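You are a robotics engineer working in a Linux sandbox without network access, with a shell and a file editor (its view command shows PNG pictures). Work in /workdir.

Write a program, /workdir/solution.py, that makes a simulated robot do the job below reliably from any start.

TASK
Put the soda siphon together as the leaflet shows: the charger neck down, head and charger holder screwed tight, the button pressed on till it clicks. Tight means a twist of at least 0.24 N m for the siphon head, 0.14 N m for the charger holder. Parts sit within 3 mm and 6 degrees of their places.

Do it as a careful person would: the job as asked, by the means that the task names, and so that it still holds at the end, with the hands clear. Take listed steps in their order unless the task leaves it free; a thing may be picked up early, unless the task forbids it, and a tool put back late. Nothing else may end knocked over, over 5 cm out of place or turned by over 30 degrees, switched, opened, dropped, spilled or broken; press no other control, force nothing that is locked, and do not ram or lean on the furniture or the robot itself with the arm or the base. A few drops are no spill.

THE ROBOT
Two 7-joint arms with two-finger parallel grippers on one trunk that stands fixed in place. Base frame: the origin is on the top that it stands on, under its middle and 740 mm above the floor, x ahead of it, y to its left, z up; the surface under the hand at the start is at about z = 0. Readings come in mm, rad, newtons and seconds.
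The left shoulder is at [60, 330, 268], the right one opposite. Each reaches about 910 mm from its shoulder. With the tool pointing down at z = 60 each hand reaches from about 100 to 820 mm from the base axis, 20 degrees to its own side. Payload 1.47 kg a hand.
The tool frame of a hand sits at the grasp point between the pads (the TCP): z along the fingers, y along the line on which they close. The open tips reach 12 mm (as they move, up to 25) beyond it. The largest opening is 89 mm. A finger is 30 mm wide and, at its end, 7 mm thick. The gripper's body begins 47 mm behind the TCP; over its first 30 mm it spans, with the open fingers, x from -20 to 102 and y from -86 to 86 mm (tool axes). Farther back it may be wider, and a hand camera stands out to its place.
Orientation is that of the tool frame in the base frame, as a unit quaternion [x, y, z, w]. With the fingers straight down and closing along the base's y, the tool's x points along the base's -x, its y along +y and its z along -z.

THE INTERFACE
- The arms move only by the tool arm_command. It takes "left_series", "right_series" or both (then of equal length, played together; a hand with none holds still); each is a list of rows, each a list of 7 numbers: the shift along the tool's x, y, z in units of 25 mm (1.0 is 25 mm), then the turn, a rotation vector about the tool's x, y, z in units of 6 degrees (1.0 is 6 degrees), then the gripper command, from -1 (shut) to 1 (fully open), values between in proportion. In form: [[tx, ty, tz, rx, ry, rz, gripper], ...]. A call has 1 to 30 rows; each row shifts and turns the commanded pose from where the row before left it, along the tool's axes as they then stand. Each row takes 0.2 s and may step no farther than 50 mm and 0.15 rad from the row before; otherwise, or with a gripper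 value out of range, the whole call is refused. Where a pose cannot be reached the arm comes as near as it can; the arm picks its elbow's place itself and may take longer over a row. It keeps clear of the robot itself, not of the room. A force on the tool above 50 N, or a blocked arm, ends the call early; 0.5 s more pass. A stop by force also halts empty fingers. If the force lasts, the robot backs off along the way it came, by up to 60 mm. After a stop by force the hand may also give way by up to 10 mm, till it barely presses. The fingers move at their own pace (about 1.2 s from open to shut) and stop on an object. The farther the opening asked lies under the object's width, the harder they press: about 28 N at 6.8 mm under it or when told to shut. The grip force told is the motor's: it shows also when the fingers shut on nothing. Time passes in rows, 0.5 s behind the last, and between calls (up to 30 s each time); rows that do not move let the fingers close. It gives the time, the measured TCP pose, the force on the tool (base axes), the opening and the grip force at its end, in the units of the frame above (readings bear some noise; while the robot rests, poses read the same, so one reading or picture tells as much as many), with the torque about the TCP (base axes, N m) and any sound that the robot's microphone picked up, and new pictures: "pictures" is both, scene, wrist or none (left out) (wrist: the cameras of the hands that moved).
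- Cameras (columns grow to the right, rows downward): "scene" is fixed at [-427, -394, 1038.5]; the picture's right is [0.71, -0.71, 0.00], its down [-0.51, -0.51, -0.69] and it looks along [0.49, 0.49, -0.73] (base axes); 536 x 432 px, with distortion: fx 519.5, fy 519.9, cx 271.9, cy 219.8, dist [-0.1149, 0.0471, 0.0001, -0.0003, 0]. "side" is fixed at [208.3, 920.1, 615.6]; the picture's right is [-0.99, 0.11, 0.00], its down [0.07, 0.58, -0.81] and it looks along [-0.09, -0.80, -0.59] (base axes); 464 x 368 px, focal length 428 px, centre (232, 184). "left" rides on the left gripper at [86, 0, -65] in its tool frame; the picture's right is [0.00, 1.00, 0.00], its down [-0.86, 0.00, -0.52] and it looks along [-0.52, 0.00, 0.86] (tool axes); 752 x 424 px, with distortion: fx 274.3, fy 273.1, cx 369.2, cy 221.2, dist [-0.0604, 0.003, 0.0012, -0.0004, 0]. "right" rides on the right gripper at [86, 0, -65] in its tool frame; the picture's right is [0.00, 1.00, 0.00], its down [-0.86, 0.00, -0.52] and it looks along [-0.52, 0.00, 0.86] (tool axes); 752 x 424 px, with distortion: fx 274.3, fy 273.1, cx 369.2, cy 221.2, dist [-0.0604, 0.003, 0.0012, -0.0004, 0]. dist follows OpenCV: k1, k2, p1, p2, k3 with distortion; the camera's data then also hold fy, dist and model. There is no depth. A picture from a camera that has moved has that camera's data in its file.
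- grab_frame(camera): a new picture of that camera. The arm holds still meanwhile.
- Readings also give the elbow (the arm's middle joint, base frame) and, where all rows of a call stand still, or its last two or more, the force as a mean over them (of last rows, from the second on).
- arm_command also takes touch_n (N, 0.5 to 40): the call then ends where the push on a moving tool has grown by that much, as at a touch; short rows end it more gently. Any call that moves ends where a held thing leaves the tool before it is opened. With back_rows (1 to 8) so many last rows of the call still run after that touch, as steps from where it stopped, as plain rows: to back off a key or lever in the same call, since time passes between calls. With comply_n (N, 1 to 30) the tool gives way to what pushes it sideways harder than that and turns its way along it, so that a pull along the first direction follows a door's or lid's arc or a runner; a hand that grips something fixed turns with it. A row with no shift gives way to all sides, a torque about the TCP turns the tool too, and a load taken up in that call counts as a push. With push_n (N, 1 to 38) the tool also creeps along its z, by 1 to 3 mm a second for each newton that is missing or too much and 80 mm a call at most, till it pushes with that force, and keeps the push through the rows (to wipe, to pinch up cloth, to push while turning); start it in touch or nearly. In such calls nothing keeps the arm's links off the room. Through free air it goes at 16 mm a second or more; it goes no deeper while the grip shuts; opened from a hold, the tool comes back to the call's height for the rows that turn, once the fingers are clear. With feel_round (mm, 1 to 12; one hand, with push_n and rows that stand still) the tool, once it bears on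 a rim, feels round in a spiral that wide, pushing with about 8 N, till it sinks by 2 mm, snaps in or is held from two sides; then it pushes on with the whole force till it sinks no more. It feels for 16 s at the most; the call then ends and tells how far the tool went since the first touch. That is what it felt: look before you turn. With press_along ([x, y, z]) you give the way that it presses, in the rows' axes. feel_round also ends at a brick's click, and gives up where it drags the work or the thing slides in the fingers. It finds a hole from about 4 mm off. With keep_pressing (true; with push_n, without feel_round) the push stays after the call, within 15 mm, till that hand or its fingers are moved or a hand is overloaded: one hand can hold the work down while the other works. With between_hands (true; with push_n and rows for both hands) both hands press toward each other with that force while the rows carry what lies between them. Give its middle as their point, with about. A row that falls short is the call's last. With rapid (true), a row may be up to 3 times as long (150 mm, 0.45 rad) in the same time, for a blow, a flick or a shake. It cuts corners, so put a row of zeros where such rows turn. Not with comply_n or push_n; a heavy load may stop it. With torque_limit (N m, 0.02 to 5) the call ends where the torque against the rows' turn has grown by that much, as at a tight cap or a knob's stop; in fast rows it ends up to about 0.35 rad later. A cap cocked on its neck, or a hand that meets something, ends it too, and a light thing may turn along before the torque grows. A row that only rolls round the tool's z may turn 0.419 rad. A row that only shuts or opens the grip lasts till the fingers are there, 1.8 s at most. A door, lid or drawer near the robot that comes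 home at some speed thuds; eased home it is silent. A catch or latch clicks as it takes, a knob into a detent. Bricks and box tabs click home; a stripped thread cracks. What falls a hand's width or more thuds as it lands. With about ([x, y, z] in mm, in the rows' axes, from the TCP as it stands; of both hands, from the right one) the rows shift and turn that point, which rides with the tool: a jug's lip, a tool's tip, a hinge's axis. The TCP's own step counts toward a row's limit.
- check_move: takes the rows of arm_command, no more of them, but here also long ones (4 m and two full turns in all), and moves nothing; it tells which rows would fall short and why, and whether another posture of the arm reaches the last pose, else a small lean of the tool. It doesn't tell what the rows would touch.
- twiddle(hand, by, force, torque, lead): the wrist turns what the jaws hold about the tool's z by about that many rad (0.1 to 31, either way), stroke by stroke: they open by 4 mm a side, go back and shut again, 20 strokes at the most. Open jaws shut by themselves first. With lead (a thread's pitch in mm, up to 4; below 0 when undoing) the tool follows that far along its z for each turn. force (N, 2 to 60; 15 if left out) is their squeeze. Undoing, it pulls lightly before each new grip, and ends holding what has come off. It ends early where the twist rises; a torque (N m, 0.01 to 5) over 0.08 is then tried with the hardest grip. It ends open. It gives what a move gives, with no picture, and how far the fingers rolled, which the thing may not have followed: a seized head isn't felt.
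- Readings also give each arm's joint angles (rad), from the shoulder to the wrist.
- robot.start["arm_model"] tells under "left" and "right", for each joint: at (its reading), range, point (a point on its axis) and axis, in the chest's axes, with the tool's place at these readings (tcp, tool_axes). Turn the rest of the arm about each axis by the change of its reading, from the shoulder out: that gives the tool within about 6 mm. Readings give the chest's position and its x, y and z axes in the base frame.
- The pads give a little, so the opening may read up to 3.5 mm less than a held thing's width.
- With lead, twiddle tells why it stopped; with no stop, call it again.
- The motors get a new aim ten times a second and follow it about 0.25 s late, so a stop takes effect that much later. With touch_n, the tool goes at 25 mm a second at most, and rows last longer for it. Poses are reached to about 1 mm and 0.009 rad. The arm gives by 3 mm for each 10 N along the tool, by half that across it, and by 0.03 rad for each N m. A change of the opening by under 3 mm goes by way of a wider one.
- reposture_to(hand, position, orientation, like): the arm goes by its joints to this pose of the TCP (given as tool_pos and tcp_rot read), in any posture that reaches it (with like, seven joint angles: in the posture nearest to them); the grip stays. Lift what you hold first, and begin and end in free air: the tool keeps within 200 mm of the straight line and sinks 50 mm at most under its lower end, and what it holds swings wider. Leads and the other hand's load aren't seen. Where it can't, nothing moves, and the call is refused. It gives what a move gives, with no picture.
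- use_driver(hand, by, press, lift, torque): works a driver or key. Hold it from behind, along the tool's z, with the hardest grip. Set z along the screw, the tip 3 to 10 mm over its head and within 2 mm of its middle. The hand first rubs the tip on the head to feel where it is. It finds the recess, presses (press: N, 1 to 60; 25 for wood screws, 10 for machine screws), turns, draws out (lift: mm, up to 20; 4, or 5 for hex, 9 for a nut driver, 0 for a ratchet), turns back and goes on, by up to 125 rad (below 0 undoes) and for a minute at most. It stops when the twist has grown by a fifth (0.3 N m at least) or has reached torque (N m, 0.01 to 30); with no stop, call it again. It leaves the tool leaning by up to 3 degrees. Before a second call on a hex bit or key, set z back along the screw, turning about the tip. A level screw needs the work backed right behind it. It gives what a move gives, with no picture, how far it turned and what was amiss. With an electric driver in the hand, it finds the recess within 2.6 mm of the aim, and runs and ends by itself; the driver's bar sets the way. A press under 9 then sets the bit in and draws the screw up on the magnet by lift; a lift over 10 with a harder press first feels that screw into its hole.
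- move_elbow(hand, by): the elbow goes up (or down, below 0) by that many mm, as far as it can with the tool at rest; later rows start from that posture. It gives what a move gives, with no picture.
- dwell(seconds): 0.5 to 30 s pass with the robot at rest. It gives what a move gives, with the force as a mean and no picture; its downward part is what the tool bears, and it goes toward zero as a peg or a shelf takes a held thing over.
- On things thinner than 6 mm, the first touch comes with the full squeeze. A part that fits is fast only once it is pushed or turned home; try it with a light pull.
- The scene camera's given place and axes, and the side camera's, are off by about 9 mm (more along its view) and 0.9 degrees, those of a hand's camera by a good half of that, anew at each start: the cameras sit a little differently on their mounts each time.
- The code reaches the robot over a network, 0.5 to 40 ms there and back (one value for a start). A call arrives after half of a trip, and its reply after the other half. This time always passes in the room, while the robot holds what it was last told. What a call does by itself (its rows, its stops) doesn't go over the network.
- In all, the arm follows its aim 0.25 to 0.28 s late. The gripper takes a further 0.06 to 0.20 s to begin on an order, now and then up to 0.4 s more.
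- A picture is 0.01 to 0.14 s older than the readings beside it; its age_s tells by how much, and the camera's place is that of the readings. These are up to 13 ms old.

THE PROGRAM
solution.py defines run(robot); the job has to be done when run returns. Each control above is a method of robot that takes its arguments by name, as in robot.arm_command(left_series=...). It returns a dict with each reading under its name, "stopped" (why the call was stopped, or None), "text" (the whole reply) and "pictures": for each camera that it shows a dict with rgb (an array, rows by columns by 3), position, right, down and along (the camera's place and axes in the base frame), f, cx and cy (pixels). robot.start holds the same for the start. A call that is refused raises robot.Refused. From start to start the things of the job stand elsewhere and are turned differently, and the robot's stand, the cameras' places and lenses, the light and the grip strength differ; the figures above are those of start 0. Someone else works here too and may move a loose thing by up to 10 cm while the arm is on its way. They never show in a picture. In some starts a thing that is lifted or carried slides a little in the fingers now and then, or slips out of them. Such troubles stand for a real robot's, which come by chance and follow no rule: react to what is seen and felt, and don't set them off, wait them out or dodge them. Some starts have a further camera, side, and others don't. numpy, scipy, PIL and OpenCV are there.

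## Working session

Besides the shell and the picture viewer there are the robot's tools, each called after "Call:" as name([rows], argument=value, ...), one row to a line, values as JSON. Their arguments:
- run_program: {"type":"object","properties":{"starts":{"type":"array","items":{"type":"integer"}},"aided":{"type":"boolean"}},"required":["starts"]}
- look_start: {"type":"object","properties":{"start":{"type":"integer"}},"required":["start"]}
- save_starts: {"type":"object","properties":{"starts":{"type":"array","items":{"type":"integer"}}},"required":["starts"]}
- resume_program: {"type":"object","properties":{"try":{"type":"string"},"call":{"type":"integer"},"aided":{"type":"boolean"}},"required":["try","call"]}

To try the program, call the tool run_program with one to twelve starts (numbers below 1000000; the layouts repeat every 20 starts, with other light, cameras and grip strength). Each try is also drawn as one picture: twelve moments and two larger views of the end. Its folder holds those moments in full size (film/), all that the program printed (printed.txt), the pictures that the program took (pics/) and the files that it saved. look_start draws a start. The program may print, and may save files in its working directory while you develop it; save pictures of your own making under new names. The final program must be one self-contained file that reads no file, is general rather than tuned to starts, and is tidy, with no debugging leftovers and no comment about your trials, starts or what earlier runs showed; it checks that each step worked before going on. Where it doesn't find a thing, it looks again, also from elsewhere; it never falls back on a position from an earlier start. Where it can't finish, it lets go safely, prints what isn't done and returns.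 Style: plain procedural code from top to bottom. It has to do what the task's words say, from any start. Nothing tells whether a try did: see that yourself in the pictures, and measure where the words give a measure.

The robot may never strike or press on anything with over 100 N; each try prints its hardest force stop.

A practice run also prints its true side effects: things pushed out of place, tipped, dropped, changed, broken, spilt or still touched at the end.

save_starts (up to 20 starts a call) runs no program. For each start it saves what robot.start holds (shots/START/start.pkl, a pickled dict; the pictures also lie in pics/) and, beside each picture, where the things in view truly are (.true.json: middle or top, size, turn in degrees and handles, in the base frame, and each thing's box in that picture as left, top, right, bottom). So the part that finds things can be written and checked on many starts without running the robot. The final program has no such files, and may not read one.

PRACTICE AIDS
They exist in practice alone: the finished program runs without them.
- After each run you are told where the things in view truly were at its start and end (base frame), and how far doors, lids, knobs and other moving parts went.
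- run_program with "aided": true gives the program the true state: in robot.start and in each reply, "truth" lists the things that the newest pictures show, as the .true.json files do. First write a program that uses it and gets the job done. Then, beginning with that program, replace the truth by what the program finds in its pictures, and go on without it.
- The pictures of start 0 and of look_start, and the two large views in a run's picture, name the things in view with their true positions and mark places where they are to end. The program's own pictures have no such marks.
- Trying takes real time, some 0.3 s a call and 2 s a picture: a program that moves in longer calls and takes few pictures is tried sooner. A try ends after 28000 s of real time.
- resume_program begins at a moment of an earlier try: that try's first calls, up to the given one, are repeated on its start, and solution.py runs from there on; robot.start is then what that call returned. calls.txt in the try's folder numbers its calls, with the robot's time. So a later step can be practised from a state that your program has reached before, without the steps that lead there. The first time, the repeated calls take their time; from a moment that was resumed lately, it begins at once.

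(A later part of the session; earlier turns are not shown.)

```bash
cd /workdir/dev; cat p1_arm.py
```

```text
"""Assemble the soda siphon: level tube, riser tube, gasket, head, button, charger, charger holder.

Units are mm, rad and newtons, in the base frame unless a name says otherwise.
"""
import math

import cv2
import numpy as np
from scipy import ndimage
from scipy.optimize import least_squares
from scipy.sparse.csgraph import dijkstra
from scipy.spatial import cKDTree
from scipy.spatial.transform import Rotation

HANDS = ('left', 'right')
UP = np.array([0.0, 0.0, 1.0])

state = {}   # the robot, its newest readings, what each hand holds, the hand cameras' mounts
world = {}   # name of a loose thing -> its pose, as last seen or set down
stack = {}   # name of a part that sits on the bottle -> its pose in the bottle's frame


class Trouble(Exception):
    """A step did not work."""


# ---------------------------------------------------------------- small geometry

def unit(v):
    return v / np.linalg.norm(v, axis=-1, keepdims=True)


def turn_by(vector):
    return Rotation.from_rotvec(vector).as_matrix()


def turn_of(rot):
    return Rotation.from_matrix(rot).as_rotvec()


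def heading(angle):
    return np.array([math.cos(angle), math.sin(angle), 0.0])


def tool_down(yaw, lean=0.0):
    """The tool pointing down, its camera looking toward yaw, its fingers leaning toward yaw."""
    return turn_by(UP * yaw) @ turn_by([0.0, -lean, 0.0]) @ np.diag([-1.0, 1.0, -1.0])


def standing(x, y, z=0.0, yaw=0.0):
    """The pose of an upright thing: the middle of its foot, and its axes."""
    return np.array([x, y, z], float), turn_by(UP * yaw)


def compose(outer, inner):
    return outer[0] + outer[1] @ inner[0], outer[1] @ inner[1]


def invert(pose):
    return -pose[1].T @ pose[0], pose[1].T


def shifted(pose, by):
    return pose[0] + np.asarray(by, float), pose[1]


# ---------------------------------------------------------------- kinematics

JOINT_POINTS = np.array([[0, 0, 0], [0, 0, 0], [0, 0, 293], [52.5, 0, 293],
                         [-25, 0, 635.5], [-25, 0, 635.5], [-101, 0, 732.5]])
TCP_AT_ZERO = np.array([-101, 0, 882.3])
TOOL_AT_ZERO = np.diag([-1.0, -1.0, 1.0])
JOINT_LOW = np.array([-3.054, -2.024, -3.054, -0.052, -3.054, -1.658, -3.054])
JOINT_HIGH = np.array([3.054, 2.059, 3.054, 3.159, 3.054, 3.106, 3.054])
MIRROR = {'left': -1.0, 'right': 1.0}
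WIDEST = 88.7


def shoulder(hand):
    return np.array([60.0, -330.0 * MIRROR[hand], 268.0])


def link_frames(hand, joints):
    """Turn and shift of each link from its place at zero angles, for many postures at once."""
    count = len(joints)
    rot, shift = np.tile(np.eye(3), (count, 1, 1)), np.tile(shoulder(hand), (count, 1))
    rots, shifts = [], []
    for i in range(7):
        angle = joints[:, i] * (MIRROR[hand] if i % 2 == 0 else 1.0)
        a, b = (0, 1) if i % 2 == 0 else (2, 0)
        turn = np.tile(np.eye(3), (count, 1, 1))
        turn[:, a, a] = turn[:, b, b] = np.cos(angle)
        turn[:, b, a], turn[:, a, b] = np.sin(angle), -np.sin(angle)
        pivot = shift + rot @ JOINT_POINTS[i]
        rot = rot @ turn
        shift = pivot - rot @ JOINT_POINTS[i]
        rots.append(rot)
        shifts.append(shift)
    return np.stack(rots, 1), np.stack(shifts, 1)


def tool_poses(hand, joints):
    rots, shifts = link_frames(hand, joints)
    return shifts[:, 6] + rots[:, 6] @ TCP_AT_ZERO, rots[:, 6] @ TOOL_AT_ZERO


def solve_joints(hand, places, rots, seeds, rounds=22):
    """Postures near the seeds that reach the poses, and which of them do."""
    joints = np.array(seeds, float)
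    for _ in range(rounds):
        link_rots, shifts = link_frames(hand, joints)
        tcp = shifts[:, 6] + link_rots[:, 6] @ TCP_AT_ZERO
        left_over = rots @ (link_rots[:, 6] @ TOOL_AT_ZERO).transpose(0, 2, 1)
        miss = np.hstack([(places - tcp) / 300, turn_of(left_over)])
        axes = np.stack([link_rots[:, i, :, 1] if i % 2 else link_rots[:, i, :, 2] * MIRROR[hand]
                         for i in range(7)], 1)
        pivots = shifts + np.einsum('nijk,ik->nij', link_rots, JOINT_POINTS)
        slope = np.concatenate([np.cross(axes, tcp[:, None] - pivots) / 300, axes], 2)
        normal = slope.transpose(0, 2, 1) @ slope + 1e-3 * np.eye(6)
        step = (slope @ np.linalg.solve(normal, miss[..., None]))[..., 0]
        step /= np.maximum(1, np.abs(step).max(1, keepdims=True) / 0.4)
        joints = np.clip(joints + step, JOINT_LOW + 0.04, JOINT_HIGH - 0.04)
    return joints, np.linalg.norm(miss, axis=1) < 3e-3


def seed_joints(hand, places, rots, swing):
    """Elbow-up postures that face the poses, the elbow swung aside by an angle."""
    wrists = places - 220 * rots[:, :, 2] - shoulder(hand)
    joints = np.tile([0.0, -0.3, 0.0, 2.1, 0.0, 1.3, 0.0], (len(places), 1))
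    joints[:, 0] = MIRROR[hand] * np.arctan2(wrists[:, 1], wrists[:, 0]) + swing
    joints[:, 2] = -swing
    rest = tool_poses(hand, joints)[1].transpose(0, 2, 1) @ rots
    joints[:, 6] = MIRROR[hand] * np.arctan2(rest[:, 1, 0] - rest[:, 0, 1], rest[:, 0, 0] + rest[:, 1, 1])
    return np.clip(joints, JOINT_LOW + 0.04, JOINT_HIGH - 0.04)


# ---------------------------------------------------------------- the robot's and the things' bulk

# link, x, y, z, radius: the right arm at zero angles; the left one is its mirror image
ARM_BALLS = np.array([
    [0, 0, 0, -60, 50], [0, 0, 0, 0, 54], [0, 0, 40, 0, 52],
    [1, 0, 85, 0, 52], [1, 0, 85, 60, 52], [1, 0, 70, 115, 50], [1, 0, 15, 130, 50],
    [2, 0, 0, 190, 50], [2, 25, 0, 245, 50], [2, 52, 0, 293, 52],
    [3, 52, -50, 293, 50], [3, 52, -95, 293, 48], [3, 10, -100, 350, 45], [3, -25, -90, 405, 48],
    [3, -25, -20, 415, 50], [3, -25, 0, 465, 48],
    [4, -25, 0, 510, 46], [4, -25, -50, 555, 36], [4, -25, -80, 600, 38], [4, -25, -65, 636, 44],
    [5, -25, -5, 636, 48], [5, -65, 0, 630, 48], [5, -101, 0, 615, 46], [5, -98, 0, 670, 46]])

# foot, axis, height, radius: the mast between the arms, and the arms' bases
FIXED_CYLINDERS = [
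    ([0, 0, 0], UP, 85, 50), ([-85, 0, 82], UP, 38, 38), ([-25, 0, 82], UP, 32, 40), ([42, 0, 82], UP, 32, 44),
    ([0, 0, 105], unit(np.array([-160.0, 0, 595])), 620, 24), ([-160, 0, 700], UP, 200, 26),
    ([-110, 0, 800], UP, 180, 95)]
for side in (330, -330):
    FIXED_CYLINDERS += [([60, side, 0], UP, 215, 49), ([60, side, 0], UP, 14, 66), ([-8, side, 0], UP, 65, 30)]
FIXED_BALLS = np.array([[*(np.array(foot) + axis * z), radius * 1.08] for foot, axis, height, radius in FIXED_CYLINDERS if height > 60
                        for z in np.linspace(min(0.7 * radius, height / 2), height - 0.4 * radius, 2 + int(2 * height / radius))])

# foot, height, radius of the upright cylinders that enclose each part
BULK = {
    'bottle': [((0, 0, 0), 122, 30), ((0, 0, 122), 18, 19)],
    'level tube': [((0, 0, 0), 41, 16)],
    'riser tube': [((0, 0, 0), 120, 6), ((0, 0, 120), 16, 13)],
    'gasket': [((0, 0, 0), 8, 15.5)],
    'head': [((0, 0, 0), 48, 25.5), ((0, 0, 48), 22, 13.5), ((41, 0, 25), 21, 11), ((41, 0, 46), 9, 5), ((61, 0, 26), 13, 8), ((74, 0, 13), 22, 9)],
    'button': [((0, 0, 0), 15, 9.5)],
    'charger': [((0, 0, 0), 64, 9)],
    'holder': [((0, 0, 0), 72, 18)],
    'rack': [((0, 0, 0), 75, 10)],
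}
TABLE_SIZE = (850.0, 1300.0)
RACK_SIZE = (220.0, 70.0, 40.0)
LEAFLET_SIZE = (420.0, 193.0, 265.0)


def tip_reach(width):
    """How far the finger tips reach beyond the TCP at an opening; they swing on an arc."""
    return math.sqrt(55.0 ** 2 - (35.5 - (WIDEST - width) / 2) ** 2) - 30.0


def hand_balls(width):
    """x, y, z, radius in the tool frame, from the wrist to the finger tips."""
    half, tip = width / 2, tip_reach(width)
    balls = [[0, 0, -175, 43], [0, 0, -140, 43], [0, 46, -165, 14], [0, -46, -165, 14], [-40, 0, -100, 29],
             [96, 0, -80, 25], [62, 0, -108, 12], [0, 0, -70, 24]]
    for s in (-1, 1):
        balls += [[0, s * 18, -108, 35], [0, s * 29, -70, 25], [0, s * (43 + 0.37 * width), -40 - 0.31 * width, 13],
                  [0, s * (32 + 0.42 * width), -31 - 0.25 * width, 14], [0, s * (half + 12), tip - 46, 15]]
        balls += [[x, s * (half + 6.5), tip - back, 6.5] for x in (-8.5, 0, 8.5) for back in (32, 23, 14)]
        balls += [[x, s * (half + 3.5), tip - 3.5, 3.5] for x in (-11.5, -4, 4, 11.5)]
    return np.array(balls, float)


def load_balls(name, grip):
    """Balls round a held part; grip is its pose in the tool frame."""
    balls = []
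    for foot, height, radius in BULK[name]:
        inset = min(height / 2, 0.7 * radius)
        for z in np.linspace(inset, height - inset, 1 + int(height / max(radius, 8))):
            balls.append([*(grip[0] + grip[1] @ (np.array(foot) + UP * z)), radius])
    return np.array(balls)


def robot_balls(hand, joints, in_tool):
    rots, shifts = link_frames(hand, joints)
    links = ARM_BALLS[:, 0].astype(int)
    arm = np.einsum('nkij,kj->nki', rots[:, links], ARM_BALLS[:, 1:4] * [1, MIRROR[hand], 1]) + shifts[:, links]
    on_last_link = in_tool[:, :3] @ TOOL_AT_ZERO.T + TCP_AT_ZERO
    tool = on_last_link @ rots[:, 6].transpose(0, 2, 1) + shifts[:, 6, None]
    return np.concatenate([arm, tool], 1), np.concatenate([ARM_BALLS[:, 4], in_tool[:, 3]])


def cylinder_distance(points, foot, axis, height, radius):
    offset = points - np.asarray(foot, float)
    along = offset @ axis
    out = np.sqrt(np.maximum(np.einsum('...i,...i', offset, offset) - along ** 2, 0)) - radius
    over = np.abs(along - height / 2) - height / 2
    return np.hypot(np.maximum(out, 0), np.maximum(over, 0)) + np.minimum(np.maximum(out, over), 0)


def box_distance(local, size):
    out = np.abs(local - UP * size[2] / 2) - np.array(size) / 2
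    return np.linalg.norm(np.maximum(out, 0), axis=-1) + np.minimum(out.max(-1), 0)


def pieces_of(name, pose):
    """A thing and, for the bottle, the parts that sit on it by now, each with its pose."""
    return [(name, pose)] + [(part, compose(pose, place)) for part, place in stack.items() if name == 'bottle']


def thing_distance(points, name, pose):
    local = (points - pose[0]) @ pose[1]
    if name == 'leaflet':
        _, depth, height = LEAFLET_SIZE
        before_face = (local[..., 2] * depth - (local[..., 1] + depth / 2) * height) / math.hypot(depth, height)
        return np.maximum(box_distance(local, LEAFLET_SIZE), before_face) - 8
    distance = np.min([cylinder_distance(points, place + rot @ foot, rot[:, 2], height, radius)
                       for piece, (place, rot) in pieces_of(name, pose) for foot, height, radius in BULK[piece]], 0)
    return np.minimum(distance, box_distance(local, RACK_SIZE) - 2) if name == 'rack' else distance


def room_distance(points, skip=()):
    """Distance of points from the things on the table and from the robot's fixed parts."""
    distance = np.min([cylinder_distance(points, *cylinder) for cylinder in FIXED_CYLINDERS], 0)
    for name, pose in world.items():
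        if name not in skip:
            distance = np.minimum(distance, thing_distance(points, name, pose))
    return distance


def wall_distance(points):
    """The wall runs along the table's far edge."""
    centre, axes = state['table']
    return TABLE_SIZE[0] / 2 - 10 - (points - centre) @ axes[:, 0]


def on_table(points, margin):
    centre, axes = state['table']
    return (np.abs((points - centre) @ axes)[..., :2] < np.array(TABLE_SIZE) / 2 - margin).all(-1)


def ball_gaps(centres, radii, other_centres, other_radii):
    squares = (np.einsum('nki,nki->nk', centres, centres)[:, :, None] - 2 * centres @ other_centres.transpose(0, 2, 1)
               + np.einsum('nki,nki->nk', other_centres, other_centres)[:, None])
    return (np.sqrt(np.maximum(squares, 0)) - radii[:, None] - other_radii).min((1, 2))


def clearance(hand, joints, width, load=None, near=(), table=True, beside=None):
    """The least gap that each posture leaves to the room, the other arm and the arm itself.

    The things named in near may be all but touched. Without table, so may the table, by fingers and load.
    Beside is the other arm's posture, if not its present one."""
    if len(joints) > 200:
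        return np.concatenate([clearance(hand, joints[i:i + 200], width, load, near, table, beside)
                               for i in range(0, len(joints), 200)])
    in_tool = hand_balls(width) if load is None else np.vstack([hand_balls(width), load_balls(*load)])
    centres, radii = robot_balls(hand, joints, in_tool)
    wrist, flange = 16, len(ARM_BALLS)
    gap = (room_distance(centres[:, 7:], near) - radii[7:]).min(1)
    for name in near:
        close = (thing_distance(centres[:, 7:], name, world[name]) - radii[7:]).min(1)
        gap = np.minimum(gap, np.where(close > -2, close + 18, close))
    heights = centres[:, 7:, 2] - radii[7:] - state['keep above']
    gap = np.minimum(gap, heights[:, :None if table else flange + 1].min(1))
    gap = np.minimum(gap, (wall_distance(centres) - radii).min(1))
    gap = np.minimum(gap, np.hypot(*(centres[:, 20, :2] - shoulder(hand)[:2]).T) - 40)
    gap = np.minimum(gap, ball_gaps(centres[:, wrist:], radii[wrist:], centres[:, :7], radii[:7]) - 4)
    gap = np.minimum(gap, ball_gaps(centres[:, flange + 4:], radii[flange + 4:], centres[:, 7:17], radii[7:17]))
    other = other_hand(hand)
    others, other_radii = robot_balls(other, (joints_of(other) if beside is None else beside)[None], hand_balls(WIDEST))
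    return np.minimum(gap, ball_gaps(centres, radii, others, other_radii) - 6)


# ---------------------------------------------------------------- readings and plain moves

def other_hand(hand):
    return 'right' if hand == 'left' else 'left'


def joints_of(hand):
    return np.array(state['now'][hand + '_joint angles'], float)


def tool_of(hand):
    now = state['now']
    return np.array(now[hand + '_tool_pos'], float), Rotation.from_quat(now[hand + '_tcp_rot']).as_matrix()


def opening_of(hand):
    return state['now'][hand + '_opening']


def grip_value(width):
    return float(np.clip(2 * width / WIDEST - 1, -1, 1))


def rows_to(hand, goal, stride, twist=0.12):
    """Rows that lead the tool straight from where it stands to a pose."""
    place, rot = tool_of(hand)
    way, turn = goal[0] - place, turn_of(rot.T @ goal[1])
    count = max(1, math.ceil(np.linalg.norm(way) / stride), math.ceil(np.linalg.norm(turn) / twist))
    rows = []
    for _ in range(count):
        step = np.concatenate([rot.T @ way / count / 25, np.degrees(turn) / count / 6])
        rows.append([*map(float, step), grip_value(state['width'][hand])])
        rot = rot @ turn_by(turn / count)
    return rows


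def roll_rows(hand, angle, step):
    count = max(1, math.ceil(abs(angle) / step))
    return [[0.0] * 5 + [math.degrees(angle / count) / 6, grip_value(state['width'][hand])] for _ in range(count)]


def still_rows(hand, count):
    return [[0.0] * 6 + [grip_value(state['width'][hand])] for _ in range(count)]


def take_reply(hand, reply):
    """Note a move's readings and sounds, and whether the hand still has its load. Returns why it was stopped."""
    state['now'] = reply
    state['heard'] += ' '.join(line for line in reply['text'].splitlines() if line.startswith('heard'))
    log_call(hand)  #DEV
    if state['load'][hand] and (opening_of(hand) < 4 or 'left the tool' in (reply['stopped'] or '')):
        name, grip = state['load'][hand]
        state['load'][hand], state['last seen'][name] = None, compose(tool_of(hand), grip)[0]
        raise Trouble(f'the {name} left the fingers')
    return reply['stopped']


def play(hand, rows, **options):
    """Run rows; returns why they were stopped, or None."""
    for first in range(0, len(rows), 30):
        stopped = take_reply(hand, state['robot'].arm_command(**{hand + '_series': rows[first:first + 30]}, **options))
        if stopped:
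            return stopped
    return None


def slide(hand, goal, stride=20.0, within=4.0):
    """Move the tool straight through free air, and once or twice more if it ends too far from the goal."""
    for _ in range(3):
        if play(hand, rows_to(hand, goal, stride) + still_rows(hand, int(within < 1))):
            raise Trouble(f'the {hand} hand was stopped on its way')
        off = np.linalg.norm(tool_of(hand)[0] - goal[0])
        if off < within or off > 12:
            break
    if off > 5:
        raise Trouble(f'the {hand} hand fell short')


def feel_toward(hand, goal, force, stride=4.0):
    """Move the tool straight to a pose, but only till it touches something. Returns whether it did."""
    return bool(play(hand, rows_to(hand, goal, stride), touch_n=force))


def set_fingers(hand, width):
    if width != state['width'][hand]:
        state['width'][hand] = width
        play(hand, still_rows(hand, 1))


# ---------------------------------------------------------------- planned moves

# joints 2 to 6 of an arm that is drawn up, loosely and tightly
FOLDS = [(-0.45, 0.0, 1.95, 0.0, 1.65), (-0.9, 0.0, 2.2, 0.0, 1.8)]


def raised(hand, joints, fold):
    """A posture high over the table that faces the same way."""
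    wrist = robot_balls(hand, joints[None], np.zeros((0, 4)))[0][0, 20] - shoulder(hand)
    return np.array([MIRROR[hand] * math.atan2(wrist[1], wrist[0]), *fold, joints[6]])


def passing_postures(hand, start, goal, count):
    """Postures, by chance, that a route may pass: near its ends, and high up between them."""
    dice = state['dice']
    overs = np.array([[raised(hand, end, fold) for end in (start, goal)] for fold in FOLDS])
    ends = overs[0] + dice.uniform(-0.2, 1.2, (count, 1, 1)) * (overs[1] - overs[0])
    share = dice.uniform(-1, 2, (count, 1))
    postures = (ends[:, 0] + np.clip(share, 0, 1) * (ends[:, 1] - ends[:, 0])
                + np.maximum(-share, 0) * (start - ends[:, 0]) + np.maximum(share - 1, 0) * (goal - ends[:, 1]))
    postures += dice.normal(size=(count, 7)) * dice.uniform(0, 1, (count, 1)) * [0.4, 0.3, 0.4, 0.3, 0.3, 0.3, 0.9]
    return np.clip(np.vstack([*overs, postures]), JOINT_LOW + 0.1, JOINT_HIGH - 0.1)


def find_route(hand, goal, width, load):
    """Postures to pass on the way to a goal posture, or None."""
    ends = np.array([joints_of(hand), goal])
    end_places, end_gaps = tool_poses(hand, ends)[0], clearance(hand, ends, width, load)

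    def clear(postures):
        """A route keeps 22 mm clear, but near its ends it need be no clearer than they are."""
        far = np.linalg.norm(tool_poses(hand, postures)[0][:, None] - end_places, axis=2)
        return clearance(hand, postures, width, load) >= np.minimum((end_gaps - 1.5 + 0.12 * far).min(1), 22)

    def leg_clear(a, b):
        line = np.linspace(a, b, 2 + int(np.abs((b - a) * [1, 1, 1, 1, 0.7, 0.7, 0.35]).max() / 0.04))
        return clear(line[2::5]).all() and clear(line).all() if len(line) > 12 else clear(line).all()

    if end_gaps[1] < 1:
        return None
    if leg_clear(*ends):
        return [goal]
    passes = np.vstack([passing_postures(hand, *ends, 250), *state['trail'][hand][-16:]])
    nodes = np.vstack([ends, passes[clear(passes)]])
    costs = np.linalg.norm((nodes[:, None] - nodes) * [1, 1.3, 1, 1, 0.7, 0.7, 0.4], axis=2)
    costs = 0.4 + costs + 0.25 * costs ** 2
    costs[0, 1], passed = np.inf, set()
    for _ in range(150):
        before = dijkstra(costs, indices=0, return_predecessors=True)[1]
        if before[1] < 0:
            break
        path = [1]
        while path[0] != 0:
            path.insert(0, before[path[0]])
        for a, b in zip(path, path[1:]):
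            if (a, b) not in passed and not leg_clear(nodes[a], nodes[b]):
                costs[a, b] = costs[b, a] = np.inf
                costs[:, b] *= 1.1 if b != 1 else 1.0
                costs[a, :] *= 1.1 if a != 0 else 1.0
                break
            passed.add((a, b))
        else:
            return list(nodes[path[1:]])
    return None


def travel(hand, goal):
    """Go by the joints to a posture; returns whether the arm got there."""
    route = find_route(hand, goal, opening_of(hand), state['load'][hand])
    if route is None:
        log('no route', hand, goal)  #DEV
        return False
    last = joints_of(hand)
    for corner in route:
        state['trail'][hand].append(last)
        legs = 1 + int(max(np.abs(corner - last)[:6].max() / 1.0, abs(corner[6] - last[6]) / 2.6))
        for joints in np.linspace(last, corner, legs + 1)[1:]:
            places, rots = tool_poses(hand, joints[None])
            try:
                reply = state['robot'].reposture_to(
                    hand=hand, position=places[0].tolist(),
                    orientation=Rotation.from_matrix(rots[0]).as_quat().tolist(), like=joints.tolist())
            except state['robot'].Refused as refusal:
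                log('refused', hand, places[0], joints, refusal)  #DEV
                return False
            if take_reply(hand, reply):
                return False
            log_posture(hand, joints)  #DEV
        last = corner
    return True


def park_postures(hand):
    """Drawn-up postures that keep off the wall, those turned farthest to the arm's own side first."""
    roll = float(np.clip(joints_of(hand)[6], -2.0, 2.0))
    postures = np.array([[bearing, *fold, roll] for bearing in np.arange(-1.1, 1.0, 0.25) for fold in FOLDS])
    centres, radii = robot_balls(hand, postures * [1, 1, 1, 1, 1, 1, 0], np.array([[0, 0, -80, 125.0]]))
    return postures[(wall_distance(centres) - radii).min(1) > 25]


def park(hand, postures=None):
    for goal in park_postures(hand)[:6] if postures is None else postures:
        if np.abs(joints_of(hand) - goal)[:6].max() < 0.05 or travel(hand, goal):
            return True
    return False


def rate_paths(hand, paths, width, load, near, beside):
    """Rate paths, each a list of tool poses joined by straight moves. The load counts at a path's start only.

    Returns (rating, index, postures), best first, for those that are in reach and clear."""
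    swings = (0.0, -0.9, 0.9)
    places = np.array([[pose[0] for pose in path] for path in paths] * len(swings))
    rots = np.array([[pose[1] for pose in path] for path in paths] * len(swings))
    postures = np.zeros((*places.shape[:2], 7))
    postures[:, -1] = seed_joints(hand, places[:, -1], rots[:, -1], np.repeat(swings, len(paths)))
    gap = np.full(len(places), 30.0)
    alive = np.flatnonzero(np.linalg.norm(places[:, -1] - shoulder(hand), axis=1) < 950)
    for k in reversed(range(places.shape[1])):
        if not len(alive):
            return []
        last = k == places.shape[1] - 1
        seeds = postures[alive, k if last else k + 1]
        postures[alive, k], reached = solve_joints(hand, places[alive, k], rots[alive, k], seeds, 22 if last else 6)
        alive = alive[reached]
        if len(alive):
            gaps = clearance(hand, postures[alive, k], width, None if k else load, near if k else (), False, beside)
            gap[alive] = np.minimum(gap[alive], gaps)
            alive = alive[gap[alive] > 2]
    margin = np.minimum(postures - JOINT_LOW, JOINT_HIGH - postures).min((1, 2))
    stretched = np.maximum(0.7 - postures[:, :, 3].min(1), 0)
    rating = (np.minimum(gap, 22) + 40 * np.minimum(margin, 0.35) - 30 * stretched
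              - 2.5 * np.abs(postures[:, -1, 2]) - 2.5 * np.abs(postures[:, -1, 4]))
    return [(rating[i], i % len(paths), postures[i]) for i in alive[np.argsort(-rating[alive])]]


def waiting_posture(hand, choice):
    """Where an arm may wait: from 0, far to its own side, to 1, far to the other."""
    postures = park_postures(hand)
    return postures[round(choice * (len(postures) - 1))]


def best_way(hand, paths, width, near, beside, load=None):
    """The best path for a hand while the other arm has the posture beside, leaving out dead ends; or None."""
    for rating, i, postures in rate_paths(hand, paths, width, load, near, beside) if paths else ():
        if not any(hand == other and np.abs((postures[0] - dead) * [1, 1, 1, 1, 1, 1, 0.15]).max() < 0.25
                   for other, dead in state['dead ends']):
            return {'rating': rating, 'hand': hand, 'path': paths[i], 'postures': postures, 'width': width, 'beside': beside}
    return None


def best_of(ways):
    return max(filter(None, ways), key=lambda way: way['rating'], default=None)


def set_out(plan, *arguments):
    """Plan a way and bring its hand to the start of it; plan anew where the arms cannot get there."""
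    for _ in range(8):
        way = plan(*arguments)
        if way is None:
            break
        hand, other = way['hand'], other_hand(way['hand'])
        log(plan.__name__, arguments[0] if isinstance(arguments[0], str) else '', hand, 'rating %.0f' % way['rating'], way['postures'][0], 'tool z', way['path'][-1][1][:, 2])  #DEV
        if state['load'][hand] is None:
            set_fingers(hand, way['width'])
        if way['beside'] is None or park(other, [way['beside']]) or (park(hand) and park(other, [way['beside']])):
            if travel(hand, way['postures'][0]):
                return way
        state['dead ends'].append((hand, way['postures'][0]))
    raise Trouble('the arms found no way there')
```

```bash
cd /workdir/dev; cat p2_camera.py p3_table.py p4_shapes.py p5_fit.py
```

```text
# ---------------------------------------------------------------- cameras

def make_view(name, picture):
    """A picture with its camera's data. The true place of a camera is its told one times its mount."""
    told = (np.array(picture['position'], float),
            Rotation.from_matrix(np.array([picture['right'], picture['down'], picture['along']]).T).as_matrix())
    lens = np.array([[picture['f'], 0, picture['cx']], [0, picture.get('fy', picture['f']), picture['cy']], [0, 0, 1]])
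    view = {'name': name, 'rgb': np.asarray(picture['rgb'], np.uint8), 'told': told, 'lens': lens,
            'dist': np.array(picture.get('dist', np.zeros(5)), float), 'size': np.shape(picture['rgb'])[:2],
            'joints': {hand: joints_of(hand) for hand in HANDS}, 'openings': {hand: opening_of(hand) for hand in HANDS}}
    if name in HANDS:
        view['tool'], view['held'] = tool_of(name), state['load'][name]
        state.setdefault(name + ' view', view)
    return view


def planned_view(hand, joints, tool):
    """What the hand's camera would be from another posture."""
    known = state[hand + ' view']
    view = {key: known[key] for key in ('name', 'lens', 'dist', 'size')}
    view.update(tool=tool, told=compose(tool, compose(invert(known['tool']), known['told'])),
                joints={hand: joints, other_hand(hand): joints_of(other_hand(hand))},
                openings={hand: opening_of(hand) for hand in HANDS})
    return view


def take_view(name):
    reply = state['robot'].grab_frame(camera=name)
    view = make_view(name, reply['pictures'][name])
    keep_view(view, reply)  #DEV
    return view


def camera_of(view):
    mount = state['mount'].get(view['name'])
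    return view['told'] if mount is None else compose(view['told'], mount)


def project(view, points):
    """Pixels of points, and which of them lie in the picture."""
    place, rot = camera_of(view)
    local = (points - place) @ rot
    depth = np.maximum(local[..., 2], 1e-3)
    x, y = np.clip(local[..., 0] / depth, -3, 3), np.clip(local[..., 1] / depth, -3, 3)
    k1, k2, p1, p2, k3 = view['dist']
    r2 = x * x + y * y
    swell = 1 + r2 * (k1 + r2 * (k2 + r2 * k3))
    lens = view['lens']
    u = lens[0, 0] * (x * swell + 2 * p1 * x * y + p2 * (r2 + 2 * x * x)) + lens[0, 2]
    v = lens[1, 1] * (y * swell + p1 * (r2 + 2 * y * y) + 2 * p2 * x * y) + lens[1, 2]
    rows, columns = view['size']
    inside = (local[..., 2] > 5) & (r2 < 3.5) & (u > 1) & (u < columns - 2) & (v > 1) & (v < rows - 2)
    return np.stack([u, v], -1), inside


def lens_rays(view, pixels):
    """Directions of pixels in the camera's own axes."""
    flat = cv2.undistortPointsIter(np.array(pixels, float).reshape(-1, 1, 2), view['lens'], view['dist'], None, None,
                                   (cv2.TERM_CRITERIA_COUNT, 20, 0)).reshape(-1, 2)
    return unit(np.column_stack([flat, np.ones(len(flat))]))


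def on_level(view, pixels, height):
    """Where the pixels' rays meet a level plane."""
    place, rot = camera_of(view)
    rays = lens_rays(view, pixels) @ rot.T
    return place + rays * ((height - place[2]) / np.minimum(rays[:, 2], -1e-3))[:, None]


def sample(image, pixels):
    """Values of an image between its pixels."""
    flat = pixels.reshape(-1, 2).astype(np.float32)
    grid = np.pad(flat, ((0, -len(flat) % 1024), (0, 0))).reshape(-1, 1024, 2)
    values = cv2.remap(image, grid, None, cv2.INTER_LINEAR, borderMode=cv2.BORDER_REPLICATE)
    return values.reshape(-1, *image.shape[2:])[:len(flat)].reshape(*pixels.shape[:-1], *image.shape[2:])


def robot_depth(view, rays, fingers=True):
    """How far rays from a camera go till they meet the robot, with or without the fingers of the camera's own hand."""
    if 'balls' not in view:
        view['balls'] = [FIXED_BALLS]
        for hand in HANDS:
            centres, radii = robot_balls(hand, view['joints'][hand][None], hand_balls(view['openings'][hand]))
            view['balls'].append(np.column_stack([centres[0], radii])[:16 if hand == view['name'] else None])
    balls = np.vstack(view['balls'])
    if fingers and view['name'] in HANDS:
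        own = hand_balls(view['openings'][view['name']])[8:]
        own = own[own[:, 2] > -65] + [0, 0, 0, 2.0 if view['name'] in state['mount'] else 6.0]
        balls = np.vstack([balls, np.column_stack([view['tool'][0] + own[:, :3] @ view['tool'][1].T, own[:, 3]])])
    offsets = (balls[:, :3] - camera_of(view)[0]).astype(np.float32)
    grazing = np.sqrt(np.maximum((offsets ** 2).sum(1) - balls[:, 3] ** 2, 1)).astype(np.float32)
    along = rays.astype(np.float32) @ offsets.T
    return np.where(along > grazing, along, np.float32(1e4)).min(-1)


def depth_map(view, solids=()):
    """How far each pixel sees before the robot, or one of these solids, is in the way."""
    rows, columns = view['size']
    place, rot = camera_of(view)
    grid = np.mgrid[1:rows:4, 1:columns:4][::-1].transpose(1, 2, 0)
    rays = lens_rays(view, grid.reshape(-1, 2)) @ rot.T
    depth = np.min([robot_depth(view, rays)] + [cast_on(solid, place, rays)[0] for solid in solids], 0)
    return cv2.resize(depth.reshape(grid.shape[:2]).astype(np.float32), (columns, rows), interpolation=cv2.INTER_NEAREST)


# ---------------------------------------------------------------- finding how the hand cameras really sit

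def features_of(view):
    if 'features' not in view:
        grey = cv2.cvtColor(view['rgb'], cv2.COLOR_RGB2GRAY)
        finder = cv2.SIFT_create(1500, contrastThreshold=0.02, enable_precise_upscale=True)
        spots, marks = finder.detectAndCompute(grey, (depth_map(view) > 2000).astype(np.uint8))
        if len(spots) < 2:
            view['features'] = np.zeros((0, 3)), None
        else:
            view['features'] = lens_rays(view, [spot.pt for spot in spots]), np.sqrt(marks / marks.sum(1, keepdims=True))
    return view['features']


def matched_rays(views):
    """Pairs of rays to the same spot: for each, the indices of both views and both rays."""
    pairs = []
    for i, first in enumerate(views):
        for j, second in enumerate(views[:i]):
            (rays_a, marks_a), (rays_b, marks_b) = features_of(first), features_of(second)
            if marks_a is None or marks_b is None or np.linalg.norm(first['told'][0] - second['told'][0]) < 40:
                continue
            unlike = np.sqrt(np.maximum(2 - 2 * marks_a @ marks_b.T, 0))
            best, ranked = unlike.argmin(1), np.partition(unlike, 1, axis=1)
            good = (ranked[:, 0] < 0.8 * ranked[:, 1]) & (unlike.argmin(0)[best] == np.arange(len(best)))
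            pairs += [[i, j, *rays_a[k], *rays_b[best[k]]] for k in np.flatnonzero(good)]
    return np.array(pairs).reshape(-1, 8)


def meet_rays(views, pairs):
    """Where paired rays come nearest, by how many pixels they miss, and whether they cross well."""
    cameras = [camera_of(view) for view in views]
    places, rots = np.array([c[0] for c in cameras]), np.array([c[1] for c in cameras])
    i, j = pairs[:, 0].astype(int), pairs[:, 1].astype(int)
    a, b = np.einsum('nij,nj->ni', rots[i], pairs[:, 2:5]), np.einsum('nij,nj->ni', rots[j], pairs[:, 5:8])
    base, normal = places[j] - places[i], np.cross(a, b)
    sine = np.linalg.norm(normal, axis=1) + 1e-9
    far_a = (np.cross(base, b) * normal).sum(1) / sine ** 2
    far_b = (np.cross(base, a) * normal).sum(1) / sine ** 2
    miss = 274 * (base * normal).sum(1) / sine / np.hypot(far_a, far_b)
    sound = (np.minimum(far_a, far_b) > 60) & (np.maximum(far_a, far_b) < 2000) & (sine > 0.06)
    return (places[i] + a * far_a[:, None] + places[j] + b * far_b[:, None]) / 2, miss, sound


def calibrate(views):
    """Fit both hand cameras' mounts so that rays to the same spots meet. Returns those spots."""
    pairs = matched_rays(views)
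    doubt = np.tile([6.0] * 3 + [0.012] * 3, 2)

    def misses(values, chosen):
        for hand, six in zip(HANDS, (values * doubt).reshape(2, 6)):
            state['mount'][hand] = six[:3], turn_by(six[3:])
        return np.concatenate([meet_rays(views, chosen)[1], 0.3 * values])

    values = np.zeros(12)
    for gate, scale in ((20, 4.0), (6, 1.0), (2, 0.4), (1.2, 0.3)):
        misses(values, pairs)
        _, miss, sound = meet_rays(views, pairs)
        chosen = pairs[sound & (np.abs(miss) < gate)]
        fit = least_squares(misses, values, args=(chosen,), loss='cauchy', f_scale=scale)
        values = fit.x
    misses(values, chosen)
    spread = 0.35 * np.sqrt(np.diag(np.linalg.inv(fit.jac.T @ fit.jac))) * doubt
    state['mount doubt'] = dict(zip(HANDS, spread.reshape(2, 6)[:, :3].max(1)))
    log('calibration', len(pairs), len(chosen), 'median miss', np.median(np.abs(fit.fun)), values * doubt * np.tile([1] * 3 + [57.3] * 3, 2), spread * np.tile([1] * 3 + [57.3] * 3, 2))  #DEV
    return meet_rays(views, chosen)[0]


# ---------------------------------------------------------------- the table and the wall behind it

def table_edgels(view):
    """Bits of edge where the table's yellow ends: their places on its level, outward directions and weights."""
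    logs = cv2.GaussianBlur(np.log(view['rgb'].astype(np.float32) + 12), (0, 0), 1.5)
    yellow = logs @ np.array([0.5, 0.5, -1.0], np.float32)
    slope = np.stack([cv2.Scharr(yellow, -1, 1, 0), cv2.Scharr(yellow, -1, 0, 1)], -1) / 32
    ridge = cv2.Canny(*[(slope[..., i] * 20000).astype(np.int16) for i in (0, 1)], 100, 200, L2gradient=True) > 0
    pixels = np.argwhere(ridge & (depth_map(view) > 3000))[:, ::-1].astype(float)
    strength = np.linalg.norm(sample(slope, pixels), axis=1)
    inward = unit(sample(cv2.GaussianBlur(slope, (0, 0), 1.5), pixels))
    inside = sample(logs, pixels + 4 * inward)
    red, yellow = inside[:, 0] - inside[:, 1], inside[:, 1] - inside[:, 2]
    like = (inside.mean(1) > 4.2) & (red > -0.07) & (red < 0.22) & (yellow > 0.08) & (yellow < 0.55)
    places = on_level(view, pixels, 0.0)
    along = on_level(view, pixels + inward @ [[0, -1], [1, 0]], 0.0) - places
    weights = like * np.minimum(strength / 0.02, 1) * np.minimum(np.linalg.norm(along, axis=1), 5)
    keep = (weights > 0) & (np.linalg.norm(places, axis=1) < 1350)
    return np.column_stack([places[:, :2], np.arctan2(along[:, 1], along[:, 0]) + math.pi / 2, weights])[keep]


def find_table(views):
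    """Fit the table's rectangle to its edges in the pictures; the wall runs along the far edge."""
    edgels = np.vstack([table_edgels(view) for view in views])
    spots = np.column_stack([edgels[:, :2], 100 * np.cos(edgels[:, 2]), 100 * np.sin(edgels[:, 2])])
    crowds = np.array([edgels[near, 3].sum() for near in cKDTree(spots).query_ball_point(spots, 30)])
    edgels[:, 3] /= np.maximum(crowds / 40, 1)
    state['edgels'] = edgels  #DEV
    bins = np.arange(-1400.0, 1401, 5)
    best = -np.inf
    for yaw in np.radians(np.arange(-65, 65.1, 0.5)):
        score, centre = 0.0, np.zeros(3)
        for angle, size in zip((yaw, yaw + math.pi / 2), TABLE_SIZE):
            agree = np.cos(edgels[:, 2] - angle)
            out = edgels[:, :2] @ heading(angle)[:2] - np.sign(agree) * size / 2
            votes = np.histogram(out, bins, weights=edgels[:, 3] * np.exp((np.abs(agree) - 1) / 0.01))[0]
            votes = ndimage.gaussian_filter1d(votes, 2.0) - ndimage.gaussian_filter1d(votes, 12.0)
            for stands_on_it in (shoulder('left'), shoulder('right'), 480 * heading(yaw)):
                votes[np.abs(bins[1:] - stands_on_it @ heading(angle)) > size / 2 - 20] = -np.inf
            score, centre = score + votes.max(), centre + heading(angle) * (bins[votes.argmax()] + 2.5)
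        if score > best:
            best, state['table'] = score, (centre, turn_by(UP * yaw))
    state['table score'] = best  #DEV


# ---------------------------------------------------------------- what the things look like

PAINTS = {'table': (185, 175, 135), 'red': (200, 60, 45), 'dark red': (95, 28, 18), 'yellow': (225, 185, 45),
          'gold': (150, 105, 25), 'teal': (35, 110, 95), 'dark teal': (8, 35, 32), 'black': (40, 40, 42),
          'wood': (180, 120, 65), 'white': (225, 225, 222), 'cream': (190, 185, 165), 'grey': (175, 175, 175),
          'hole': (85, 82, 75), 'chrome': (140, 138, 125)}
PAINT_NAMES = list(PAINTS)


def turned(*outline, foot=(0, 0, 0), axis=UP):
    """A turned solid. Its outline lists radius, height and the paint up to the next corner."""
    corners = np.array([corner[:2] for corner in outline], float)
    for i in range(1, len(corners)):
        if abs(corners[i, 1] - corners[i - 1, 1]) < 0.02:
            corners[i, 1] += 0.03
    axes = Rotation.align_vectors([axis], [UP])[0].as_matrix()
    return {'pose': (np.array(foot, float), axes), 'corners': corners,
            'paints': np.array([PAINT_NAMES.index(corner[2]) for corner in outline[:-1]])}


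def rod(start, end, radius, paint):
    way = np.subtract(end, start, dtype=float)
    length = np.linalg.norm(way)
    return turned((0, 0, paint), (radius, 0, paint), (radius, length, paint), (0, length), foot=start, axis=way / length)


def block(middle, size, paint, axes=np.eye(3)):
    return {'pose': (np.array(middle, float), axes), 'half': np.array(size) / 2, 'paint': PAINT_NAMES.index(paint)}


LEAFLET_SLOPE = math.atan2(LEAFLET_SIZE[2], LEAFLET_SIZE[1])
SHAPES = {
    'bottle': [turned((0, 0, 'black'), (29, 0, 'black'), (29.8, 2, 'black'), (29.8, 11.5, 'teal'), (29.7, 102, 'teal'),
                      (29.4, 104.5, 'teal'), (28, 111, 'teal'), (25, 115, 'teal'), (20, 122, 'teal'), (17, 126, 'teal'),
                      (17.7, 136, 'teal'), (16.3, 140, 'teal'), (13.5, 140, 'dark teal'), (13.5, 20, 'dark teal'), (0, 20))],
    'level tube': [turned((8.7, 0, 'cream'), (10.3, 0, 'cream'), (12, 2, 'cream'), (12, 32, 'cream'), (16.6, 32, 'cream'),
                          (16.6, 41, 'white'), (8.7, 41, 'hole'), (8.7, 0))],
    'riser tube': [turned((2.3, 0, 'grey'), (4.3, 0, 'grey'), (4.3, 120, 'grey'), (13, 120, 'grey'), (13, 123, 'white'),
                          (6, 123, 'white'), (6, 135, 'white'), (5.2, 136, 'white'), (2.3, 136, 'black'), (2.3, 0))],
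    'gasket': [turned((6.5, 1.4, 'red'), (15.9, 0.8, 'red'), (15.9, 7.2, 'red'), (6.5, 6.6, 'dark red'), (6.5, 1.4))],
    'head': [turned((0, 22, 'black'), (18, 22, 'black'), (18, -0.5, 'black'), (25.3, -0.5, 'black'), (25.3, 38.5, 'black'),
                    (23.8, 44.6, 'black'), (22.5, 46, 'black'), (13.2, 46, 'chrome'), (13.2, 63, 'chrome'), (12.2, 70, 'chrome'),
                    (10.5, 70, 'hole'), (10.5, 58, 'hole'), (4, 46, 'black'), (0, 46)),
             rod((41, 0, 26), (41, 0, 45.3), 10, 'black'), block((30, 0, 35), (20, 14.8, 14), 'black'),
             rod((41, 0, 45.3), (41, 0, 53.5), 3.5, 'chrome'),
             rod((49, 0, 33), (68, 0, 31), 3.6, 'chrome'), rod((67, 0, 32), (77.2, 0, 16), 3.6, 'chrome')],
    'button': [turned((0, 9, 'gold'), (4.5, 9, 'gold'), (4.5, 1, 'yellow'), (9.4, 1, 'yellow'), (9.4, 13.6, 'yellow'),
                      (8.8, 14.4, 'yellow'), (0, 14.4))],
    'charger': [turned((0, 0, 'gold'), (3.9, 0, 'gold'), (3.9, 6, 'gold'), (5.2, 9.5, 'gold'), (8.7, 15, 'gold'), (8.7, 55.5, 'gold'),
                       (7.6, 59.6, 'gold'), (4.4, 63.3, 'gold'), (0, 64.3))],
    'holder': [turned((0, 66, 'hole'), (13.5, 66, 'hole'), (13.5, 0, 'chrome'), (18, 0, 'chrome'), (18.2, 36.6, 'black'),
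                      (18.2, 59.6, 'chrome'), (18, 65, 'chrome'), (16.1, 69.6, 'chrome'), (12.4, 72, 'chrome'), (0, 72))],
    'rack': [block((0, 0, 20), RACK_SIZE, 'wood'), rod((0, 0, 40), (0, 0, 75), 7.5, 'chrome')],
    'leaflet': [block((0, 0, LEAFLET_SIZE[2] / 2), (LEAFLET_SIZE[0], math.hypot(*LEAFLET_SIZE[1:]), 2), 'white',
                      turn_by([LEAFLET_SLOPE, 0, 0]))],
}
HEIGHT = {name: max(foot[2] + height for foot, height, _ in bulk) for name, bulk in BULK.items()} | {'leaflet': LEAFLET_SIZE[2]}
SPAN = {name: height / 2 + 15 for name, height in HEIGHT.items()} | {'bottle': 190, 'head': 85, 'rack': 120, 'leaflet': 270}


def solids_of(name, pose):
    return [dict(solid, pose=compose(place, solid['pose'])) for piece, place in pieces_of(name, pose) for solid in SHAPES[piece]]


def hand_solids(view, but):
    """The fingers of a camera's own hand, and what they hold unless it is the thing named."""
    width = view['openings'][view['name']]
    pads = [block((0, side * (width / 2 + 6), tip_reach(width) - 28), (30, 12, 56), 'black') for side in (-1, 1)]
    held = solids_of(*view['held']) if view['held'] and view['held'][0] != but else []
    return [dict(solid, pose=compose(view['tool'], solid['pose'])) for solid in pads + held]


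def cast_on(solid, origin, rays):
    """How far rays go till they meet a solid, and the paint and the normal there."""
    place, rot = solid['pose']
    start, ways = (origin - place) @ rot, rays @ rot
    if 'half' in solid:
        ways = np.where(np.abs(ways) < 1e-9, 1e-9, ways)
        enter, leave = [(side * np.sign(ways) * solid['half'] - start) / ways for side in (-1, 1)]
        far = np.where((enter.max(1) < leave.min(1)) & (enter.max(1) > 0), enter.max(1), np.inf)
        return far, np.full(len(rays), solid['paint']), -np.sign(ways) * np.eye(3)[enter.argmax(1)] @ rot.T
    (radii, heights), (widening, rise) = solid['corners'][:-1].T, np.diff(solid['corners'], axis=0).T
    at_start, growth = radii + (start[2] - heights) * widening / rise, ways[:, 2:] * widening / rise
    a = (ways[:, :2] ** 2).sum(1, keepdims=True) - growth ** 2
    b = (ways[:, :2] @ start[:2])[:, None] - at_start * growth
    square = b * b - a * (start[:2] @ start[:2] - at_start ** 2)
    fars = (-b - np.sign(rise) * np.sqrt(np.maximum(square, 0))) / np.where(a == 0, 1e-12, a)
    share = (start[2] + fars * ways[:, 2:] - heights) / rise
    fars[(square < 0) | (share < 0) | (share > 1) | (fars < 0)] = np.inf
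    piece, far = fars.argmin(1), fars.min(1)
    outward = unit((start + np.minimum(far, 1e4)[:, None] * ways) * [1, 1, 0] + 1e-9)
    return far, solid['paints'][piece], unit(outward * rise[piece, None] - UP * widening[piece, None]) @ rot.T


def cast(solids, origin, rays):
    """What rays meet first: one of the solids, or the table."""
    hits = [(-origin[2] / np.minimum(rays[:, 2], -1e-3), np.zeros(len(rays), int), np.tile(UP, (len(rays), 1)))]
    hits += [cast_on(solid, origin, rays) for solid in solids]
    first = np.argmin([hit[0] for hit in hits], 0), np.arange(len(rays))
    return [np.array(values)[first] for values in zip(*hits)]


def edges_of(solid, origin, spacing):
    """Spots where a solid may show an edge to a camera, and the edge's direction at each."""
    place, rot = solid['pose']
    spots, directions, lines = [], [], []
    if 'half' in solid:
        for along, a, b in np.ndindex(3, 2, 2):
            lines.append([np.roll([end, 2 * a - 1, 2 * b - 1], along) * solid['half'] for end in (-1, 1)])
    else:
        eye, corners = (origin - place) @ rot, solid['corners']
        for radius, height in corners[corners[:, 0] > 0]:
            count = max(int(2 * math.pi * radius / spacing), 10)
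            angles = (np.arange(count) + 0.5) * 2 * math.pi / count + math.atan2(eye[1], eye[0])
            ring = np.column_stack([np.cos(angles), np.sin(angles), np.zeros(count)])
            spots.append(radius * ring + UP * height)
            directions.append(np.cross(UP, ring))
        for (r0, z0), (r1, z1) in zip(corners, corners[1:]):
            cosine = (r0 + (eye[2] - z0) * (r1 - r0) / (z1 - z0)) / (math.hypot(*eye[:2]) + 1e-9)
            for side in (-1, 1) if z1 > z0 and abs(cosine) < 1 else ():
                out = heading(math.atan2(eye[1], eye[0]) + side * math.acos(cosine))
                lines.append([r0 * out + UP * z0, r1 * out + UP * z1])
    for start, end in lines:
        count = round(np.linalg.norm(np.cross(end - start, unit(start - (origin - place) @ rot))) / spacing)
        spots.append(start + np.outer((np.arange(count) + 0.5) / max(count, 1), end - start))
        directions.append(np.tile(unit(end - start), (count, 1)))
    return np.vstack(spots) @ rot.T + place, np.vstack(directions) @ rot.T


# ---------------------------------------------------------------- fitting a thing's outline to pictures

# from logarithms of red, green and blue to lightness, redness and yellowness
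TINTS = np.array([[0.2, 0.2, 0.2], [1.0, -1.0, 0.0], [0.4, 0.4, -0.8]], np.float32)
DARK = 25.0
PAINT_TINTS = np.log(np.array(list(PAINTS.values())) + DARK) @ TINTS.T


def tints_of(view, blur):
    return cv2.transform(np.log(cv2.GaussianBlur(view['rgb'].astype(np.float32), (0, 0), blur) + DARK), TINTS)


def slopes_of(view, blur):
    """How the tints change along a picture's rows and columns, strong and weak edges made more alike."""
    if blur not in view:
        rgb = cv2.GaussianBlur(view['rgb'].astype(np.float32), (0, 0), blur)
        level = cv2.GaussianBlur(rgb, (0, 0), 2.0 + blur) + DARK
        slopes = [cv2.transform(cv2.Scharr(rgb, -1, *way) / 32 / level, TINTS) for way in ((1, 0), (0, 1))]
        energy = cv2.GaussianBlur((slopes[0] ** 2 + slopes[1] ** 2).sum(-1), (0, 0), 1.5 + 1.5 * blur)
        view[blur] = [slope / np.sqrt(2.5 * energy + (0.02 / (1 + blur)) ** 2)[..., None] for slope in slopes]
    return view[blur]


def middle_of(name, pose):
    return pose[0] + pose[1][:, 2] * HEIGHT[name] / 2


def outline(view, name, pose, around):
    """The edges that a thing at a pose would show in a view, among other things; None if hardly any."""
    origin, middle = camera_of(view)[0], middle_of(name, pose)
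    pixel = np.linalg.norm(middle - origin) / view['lens'][0, 0]
    own = solids_of(name, pose)
    spacing = max(2.5 * pixel, HEIGHT[name] / 50, 0.02 * max(solid.get('half', [0])[0] for solid in own))
    spots, directions = map(np.vstack, zip(*[edges_of(solid, origin, spacing) for solid in own]))
    inside = project(view, spots)[1]
    if inside.sum() < 12:
        return None
    spots, directions = spots[inside], directions[inside]
    solids = own + (hand_solids(view, name) if view['name'] in HANDS else [])
    for other, other_pose in around.items():
        off_sight = np.linalg.norm(np.cross(middle_of(other, other_pose) - origin, unit(middle - origin)))
        if other != name and off_sight < SPAN[name] + SPAN[other]:
            solids += solids_of(other, other_pose)
    far = np.linalg.norm(spots - origin, axis=1)
    rays = (spots - origin) / far[:, None]
    across = np.cross(rays, directions)
    weights = np.linalg.norm(across, axis=1)
    across = unit(across + 1e-9)
    both = unit(np.vstack([rays + side * across / view['lens'][0, 0] for side in (-1, 1)]))
    fars, paints, normals = [values.reshape(2, len(spots), *values.shape[1:]) for values in cast(solids, origin, both)]
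    shown = (fars.max(0) > far - 1 - 2 * pixel) & (np.abs(fars.min(0) - far) * weights < 8 + 4 * pixel)
    shown &= (paints[0] != paints[1]) | (np.linalg.norm(normals[0] - normals[1], axis=1) > 0.8)
    shown &= robot_depth(view, rays, fingers=False) > far
    if shown.sum() < 8:
        return None
    spots, directions, across, paints = spots[shown], directions[shown], across[shown], paints[:, shown]
    pixels = project(view, spots)[0]
    normal = unit(project(view, spots + 0.1 * directions)[0] - pixels + 1e-9) @ [[0, 1], [-1, 0]]
    normal *= np.sign(((project(view, spots + across)[0] - pixels) * normal).sum(1, keepdims=True))
    change = PAINT_TINTS[paints[1]] - PAINT_TINTS[paints[0]]
    mirror = (paints == PAINT_NAMES.index('chrome')).any(0) & (paints != PAINT_NAMES.index('black')).all(0)
    sure = np.minimum(np.linalg.norm(change, axis=1) / 0.3, 1) * np.where(mirror, 0.2, 0.75)
    weights = weights[shown] * (0.3 + sure) * np.minimum(spacing / (2.5 * pixel), 1.5)
    return {'view': view, 'spots': spots, 'pixels': pixels, 'normal': normal.astype(np.float32), 'weights': weights,
            'change': (unit(change + 1e-9) * sure[:, None]).astype(np.float32), 'unsure': (1 - sure).astype(np.float32)}


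def edge_match(edges, pixels, blur):
    """How well the picture shows each edge at these pixels: up to about 1."""
    by_column, by_row = [sample(slope, pixels) for slope in slopes_of(edges['view'], blur)]
    u, v = edges['normal'][:, :1], edges['normal'][:, 1:]
    across, along = u * by_column + v * by_row, u * by_row - v * by_column
    clean = np.sqrt(np.einsum('...i,...i', across, across)) - np.sqrt(np.einsum('...i,...i', along, along))
    return np.einsum('...i,...i', across, edges['change']) + edges['unsure'] * clean


def moved(name, pose, step):
    """A pose after a shift and a turn about the thing's middle."""
    middle, turn = middle_of(name, pose), turn_by(step[3:])
    return middle + step[:3] + turn @ (pose[0] - middle), turn @ pose[1]


def fit_pose(name, views, guess, doubts, around=None, blurs=(2.0, 0.7, 0.7)):
    """Fit a thing's outline to the views. Each row of doubts is a shift and turn by which the guess may be off.

    Returns the pose, and how well the edges match there (0 to about 0.8)."""
    around = world if around is None else around
    doubts = np.array(doubts, float)
    best, spread = np.zeros(len(doubts)), np.eye(len(doubts))
    for stage, blur in enumerate(blurs):
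        pose, start = moved(name, guess, best @ doubts), best
        outlines = [edges for edges in (outline(view, name, pose, around) for view in views) if edges]
        if not outlines:
            return guess, 0.0
        for edges in outlines:
            shifts = doubts[:, None, :3] + np.cross(doubts[:, None, 3:], edges['spots'] - middle_of(name, pose))
            edges['drift'] = (project(edges['view'], edges['spots'] + 0.05 * shifts)[0] - edges['pixels']) / 0.05
        drift = np.hstack([edges['drift'].reshape(len(doubts), -1) for edges in outlines])
        if stage:
            spread = np.linalg.inv(np.eye(len(doubts)) + drift @ drift.T / drift.shape[1] / blurs[stage - 1] ** 2)
        for round_ in range(len(doubts) + 1):
            count = 100 * len(doubts) if stage == round_ == 0 else 25 * len(doubts)
            tries = np.vstack([best, state['dice'].multivariate_normal(best, spread, count)])
            scores = sum(edge_match(edges, edges['pixels'] + np.tensordot(tries - start, edges['drift'], 1), blur) @ edges['weights']
                         for edges in outlines)
            order = np.argsort(0.5 * (tries ** 2).sum(1) - scores / 5)
            elite = tries[order[:3 * len(doubts)]]
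            best, match = elite[0], scores[order[0]]
            spread = 0.1 * spread + 1.2 * (elite - best).T @ (elite - best) / len(elite)
    return moved(name, guess, best @ doubts), match / (5 + sum(edges['weights'].sum() for edges in outlines))


def level_doubts(shift, turn=0.0):
    """The doubts of a thing that stands on a level."""
    return [[shift, 0, 0, 0, 0, 0], [0, shift, 0, 0, 0, 0]] + ([[0, 0, 0, 0, 0, turn]] if turn else [])
```

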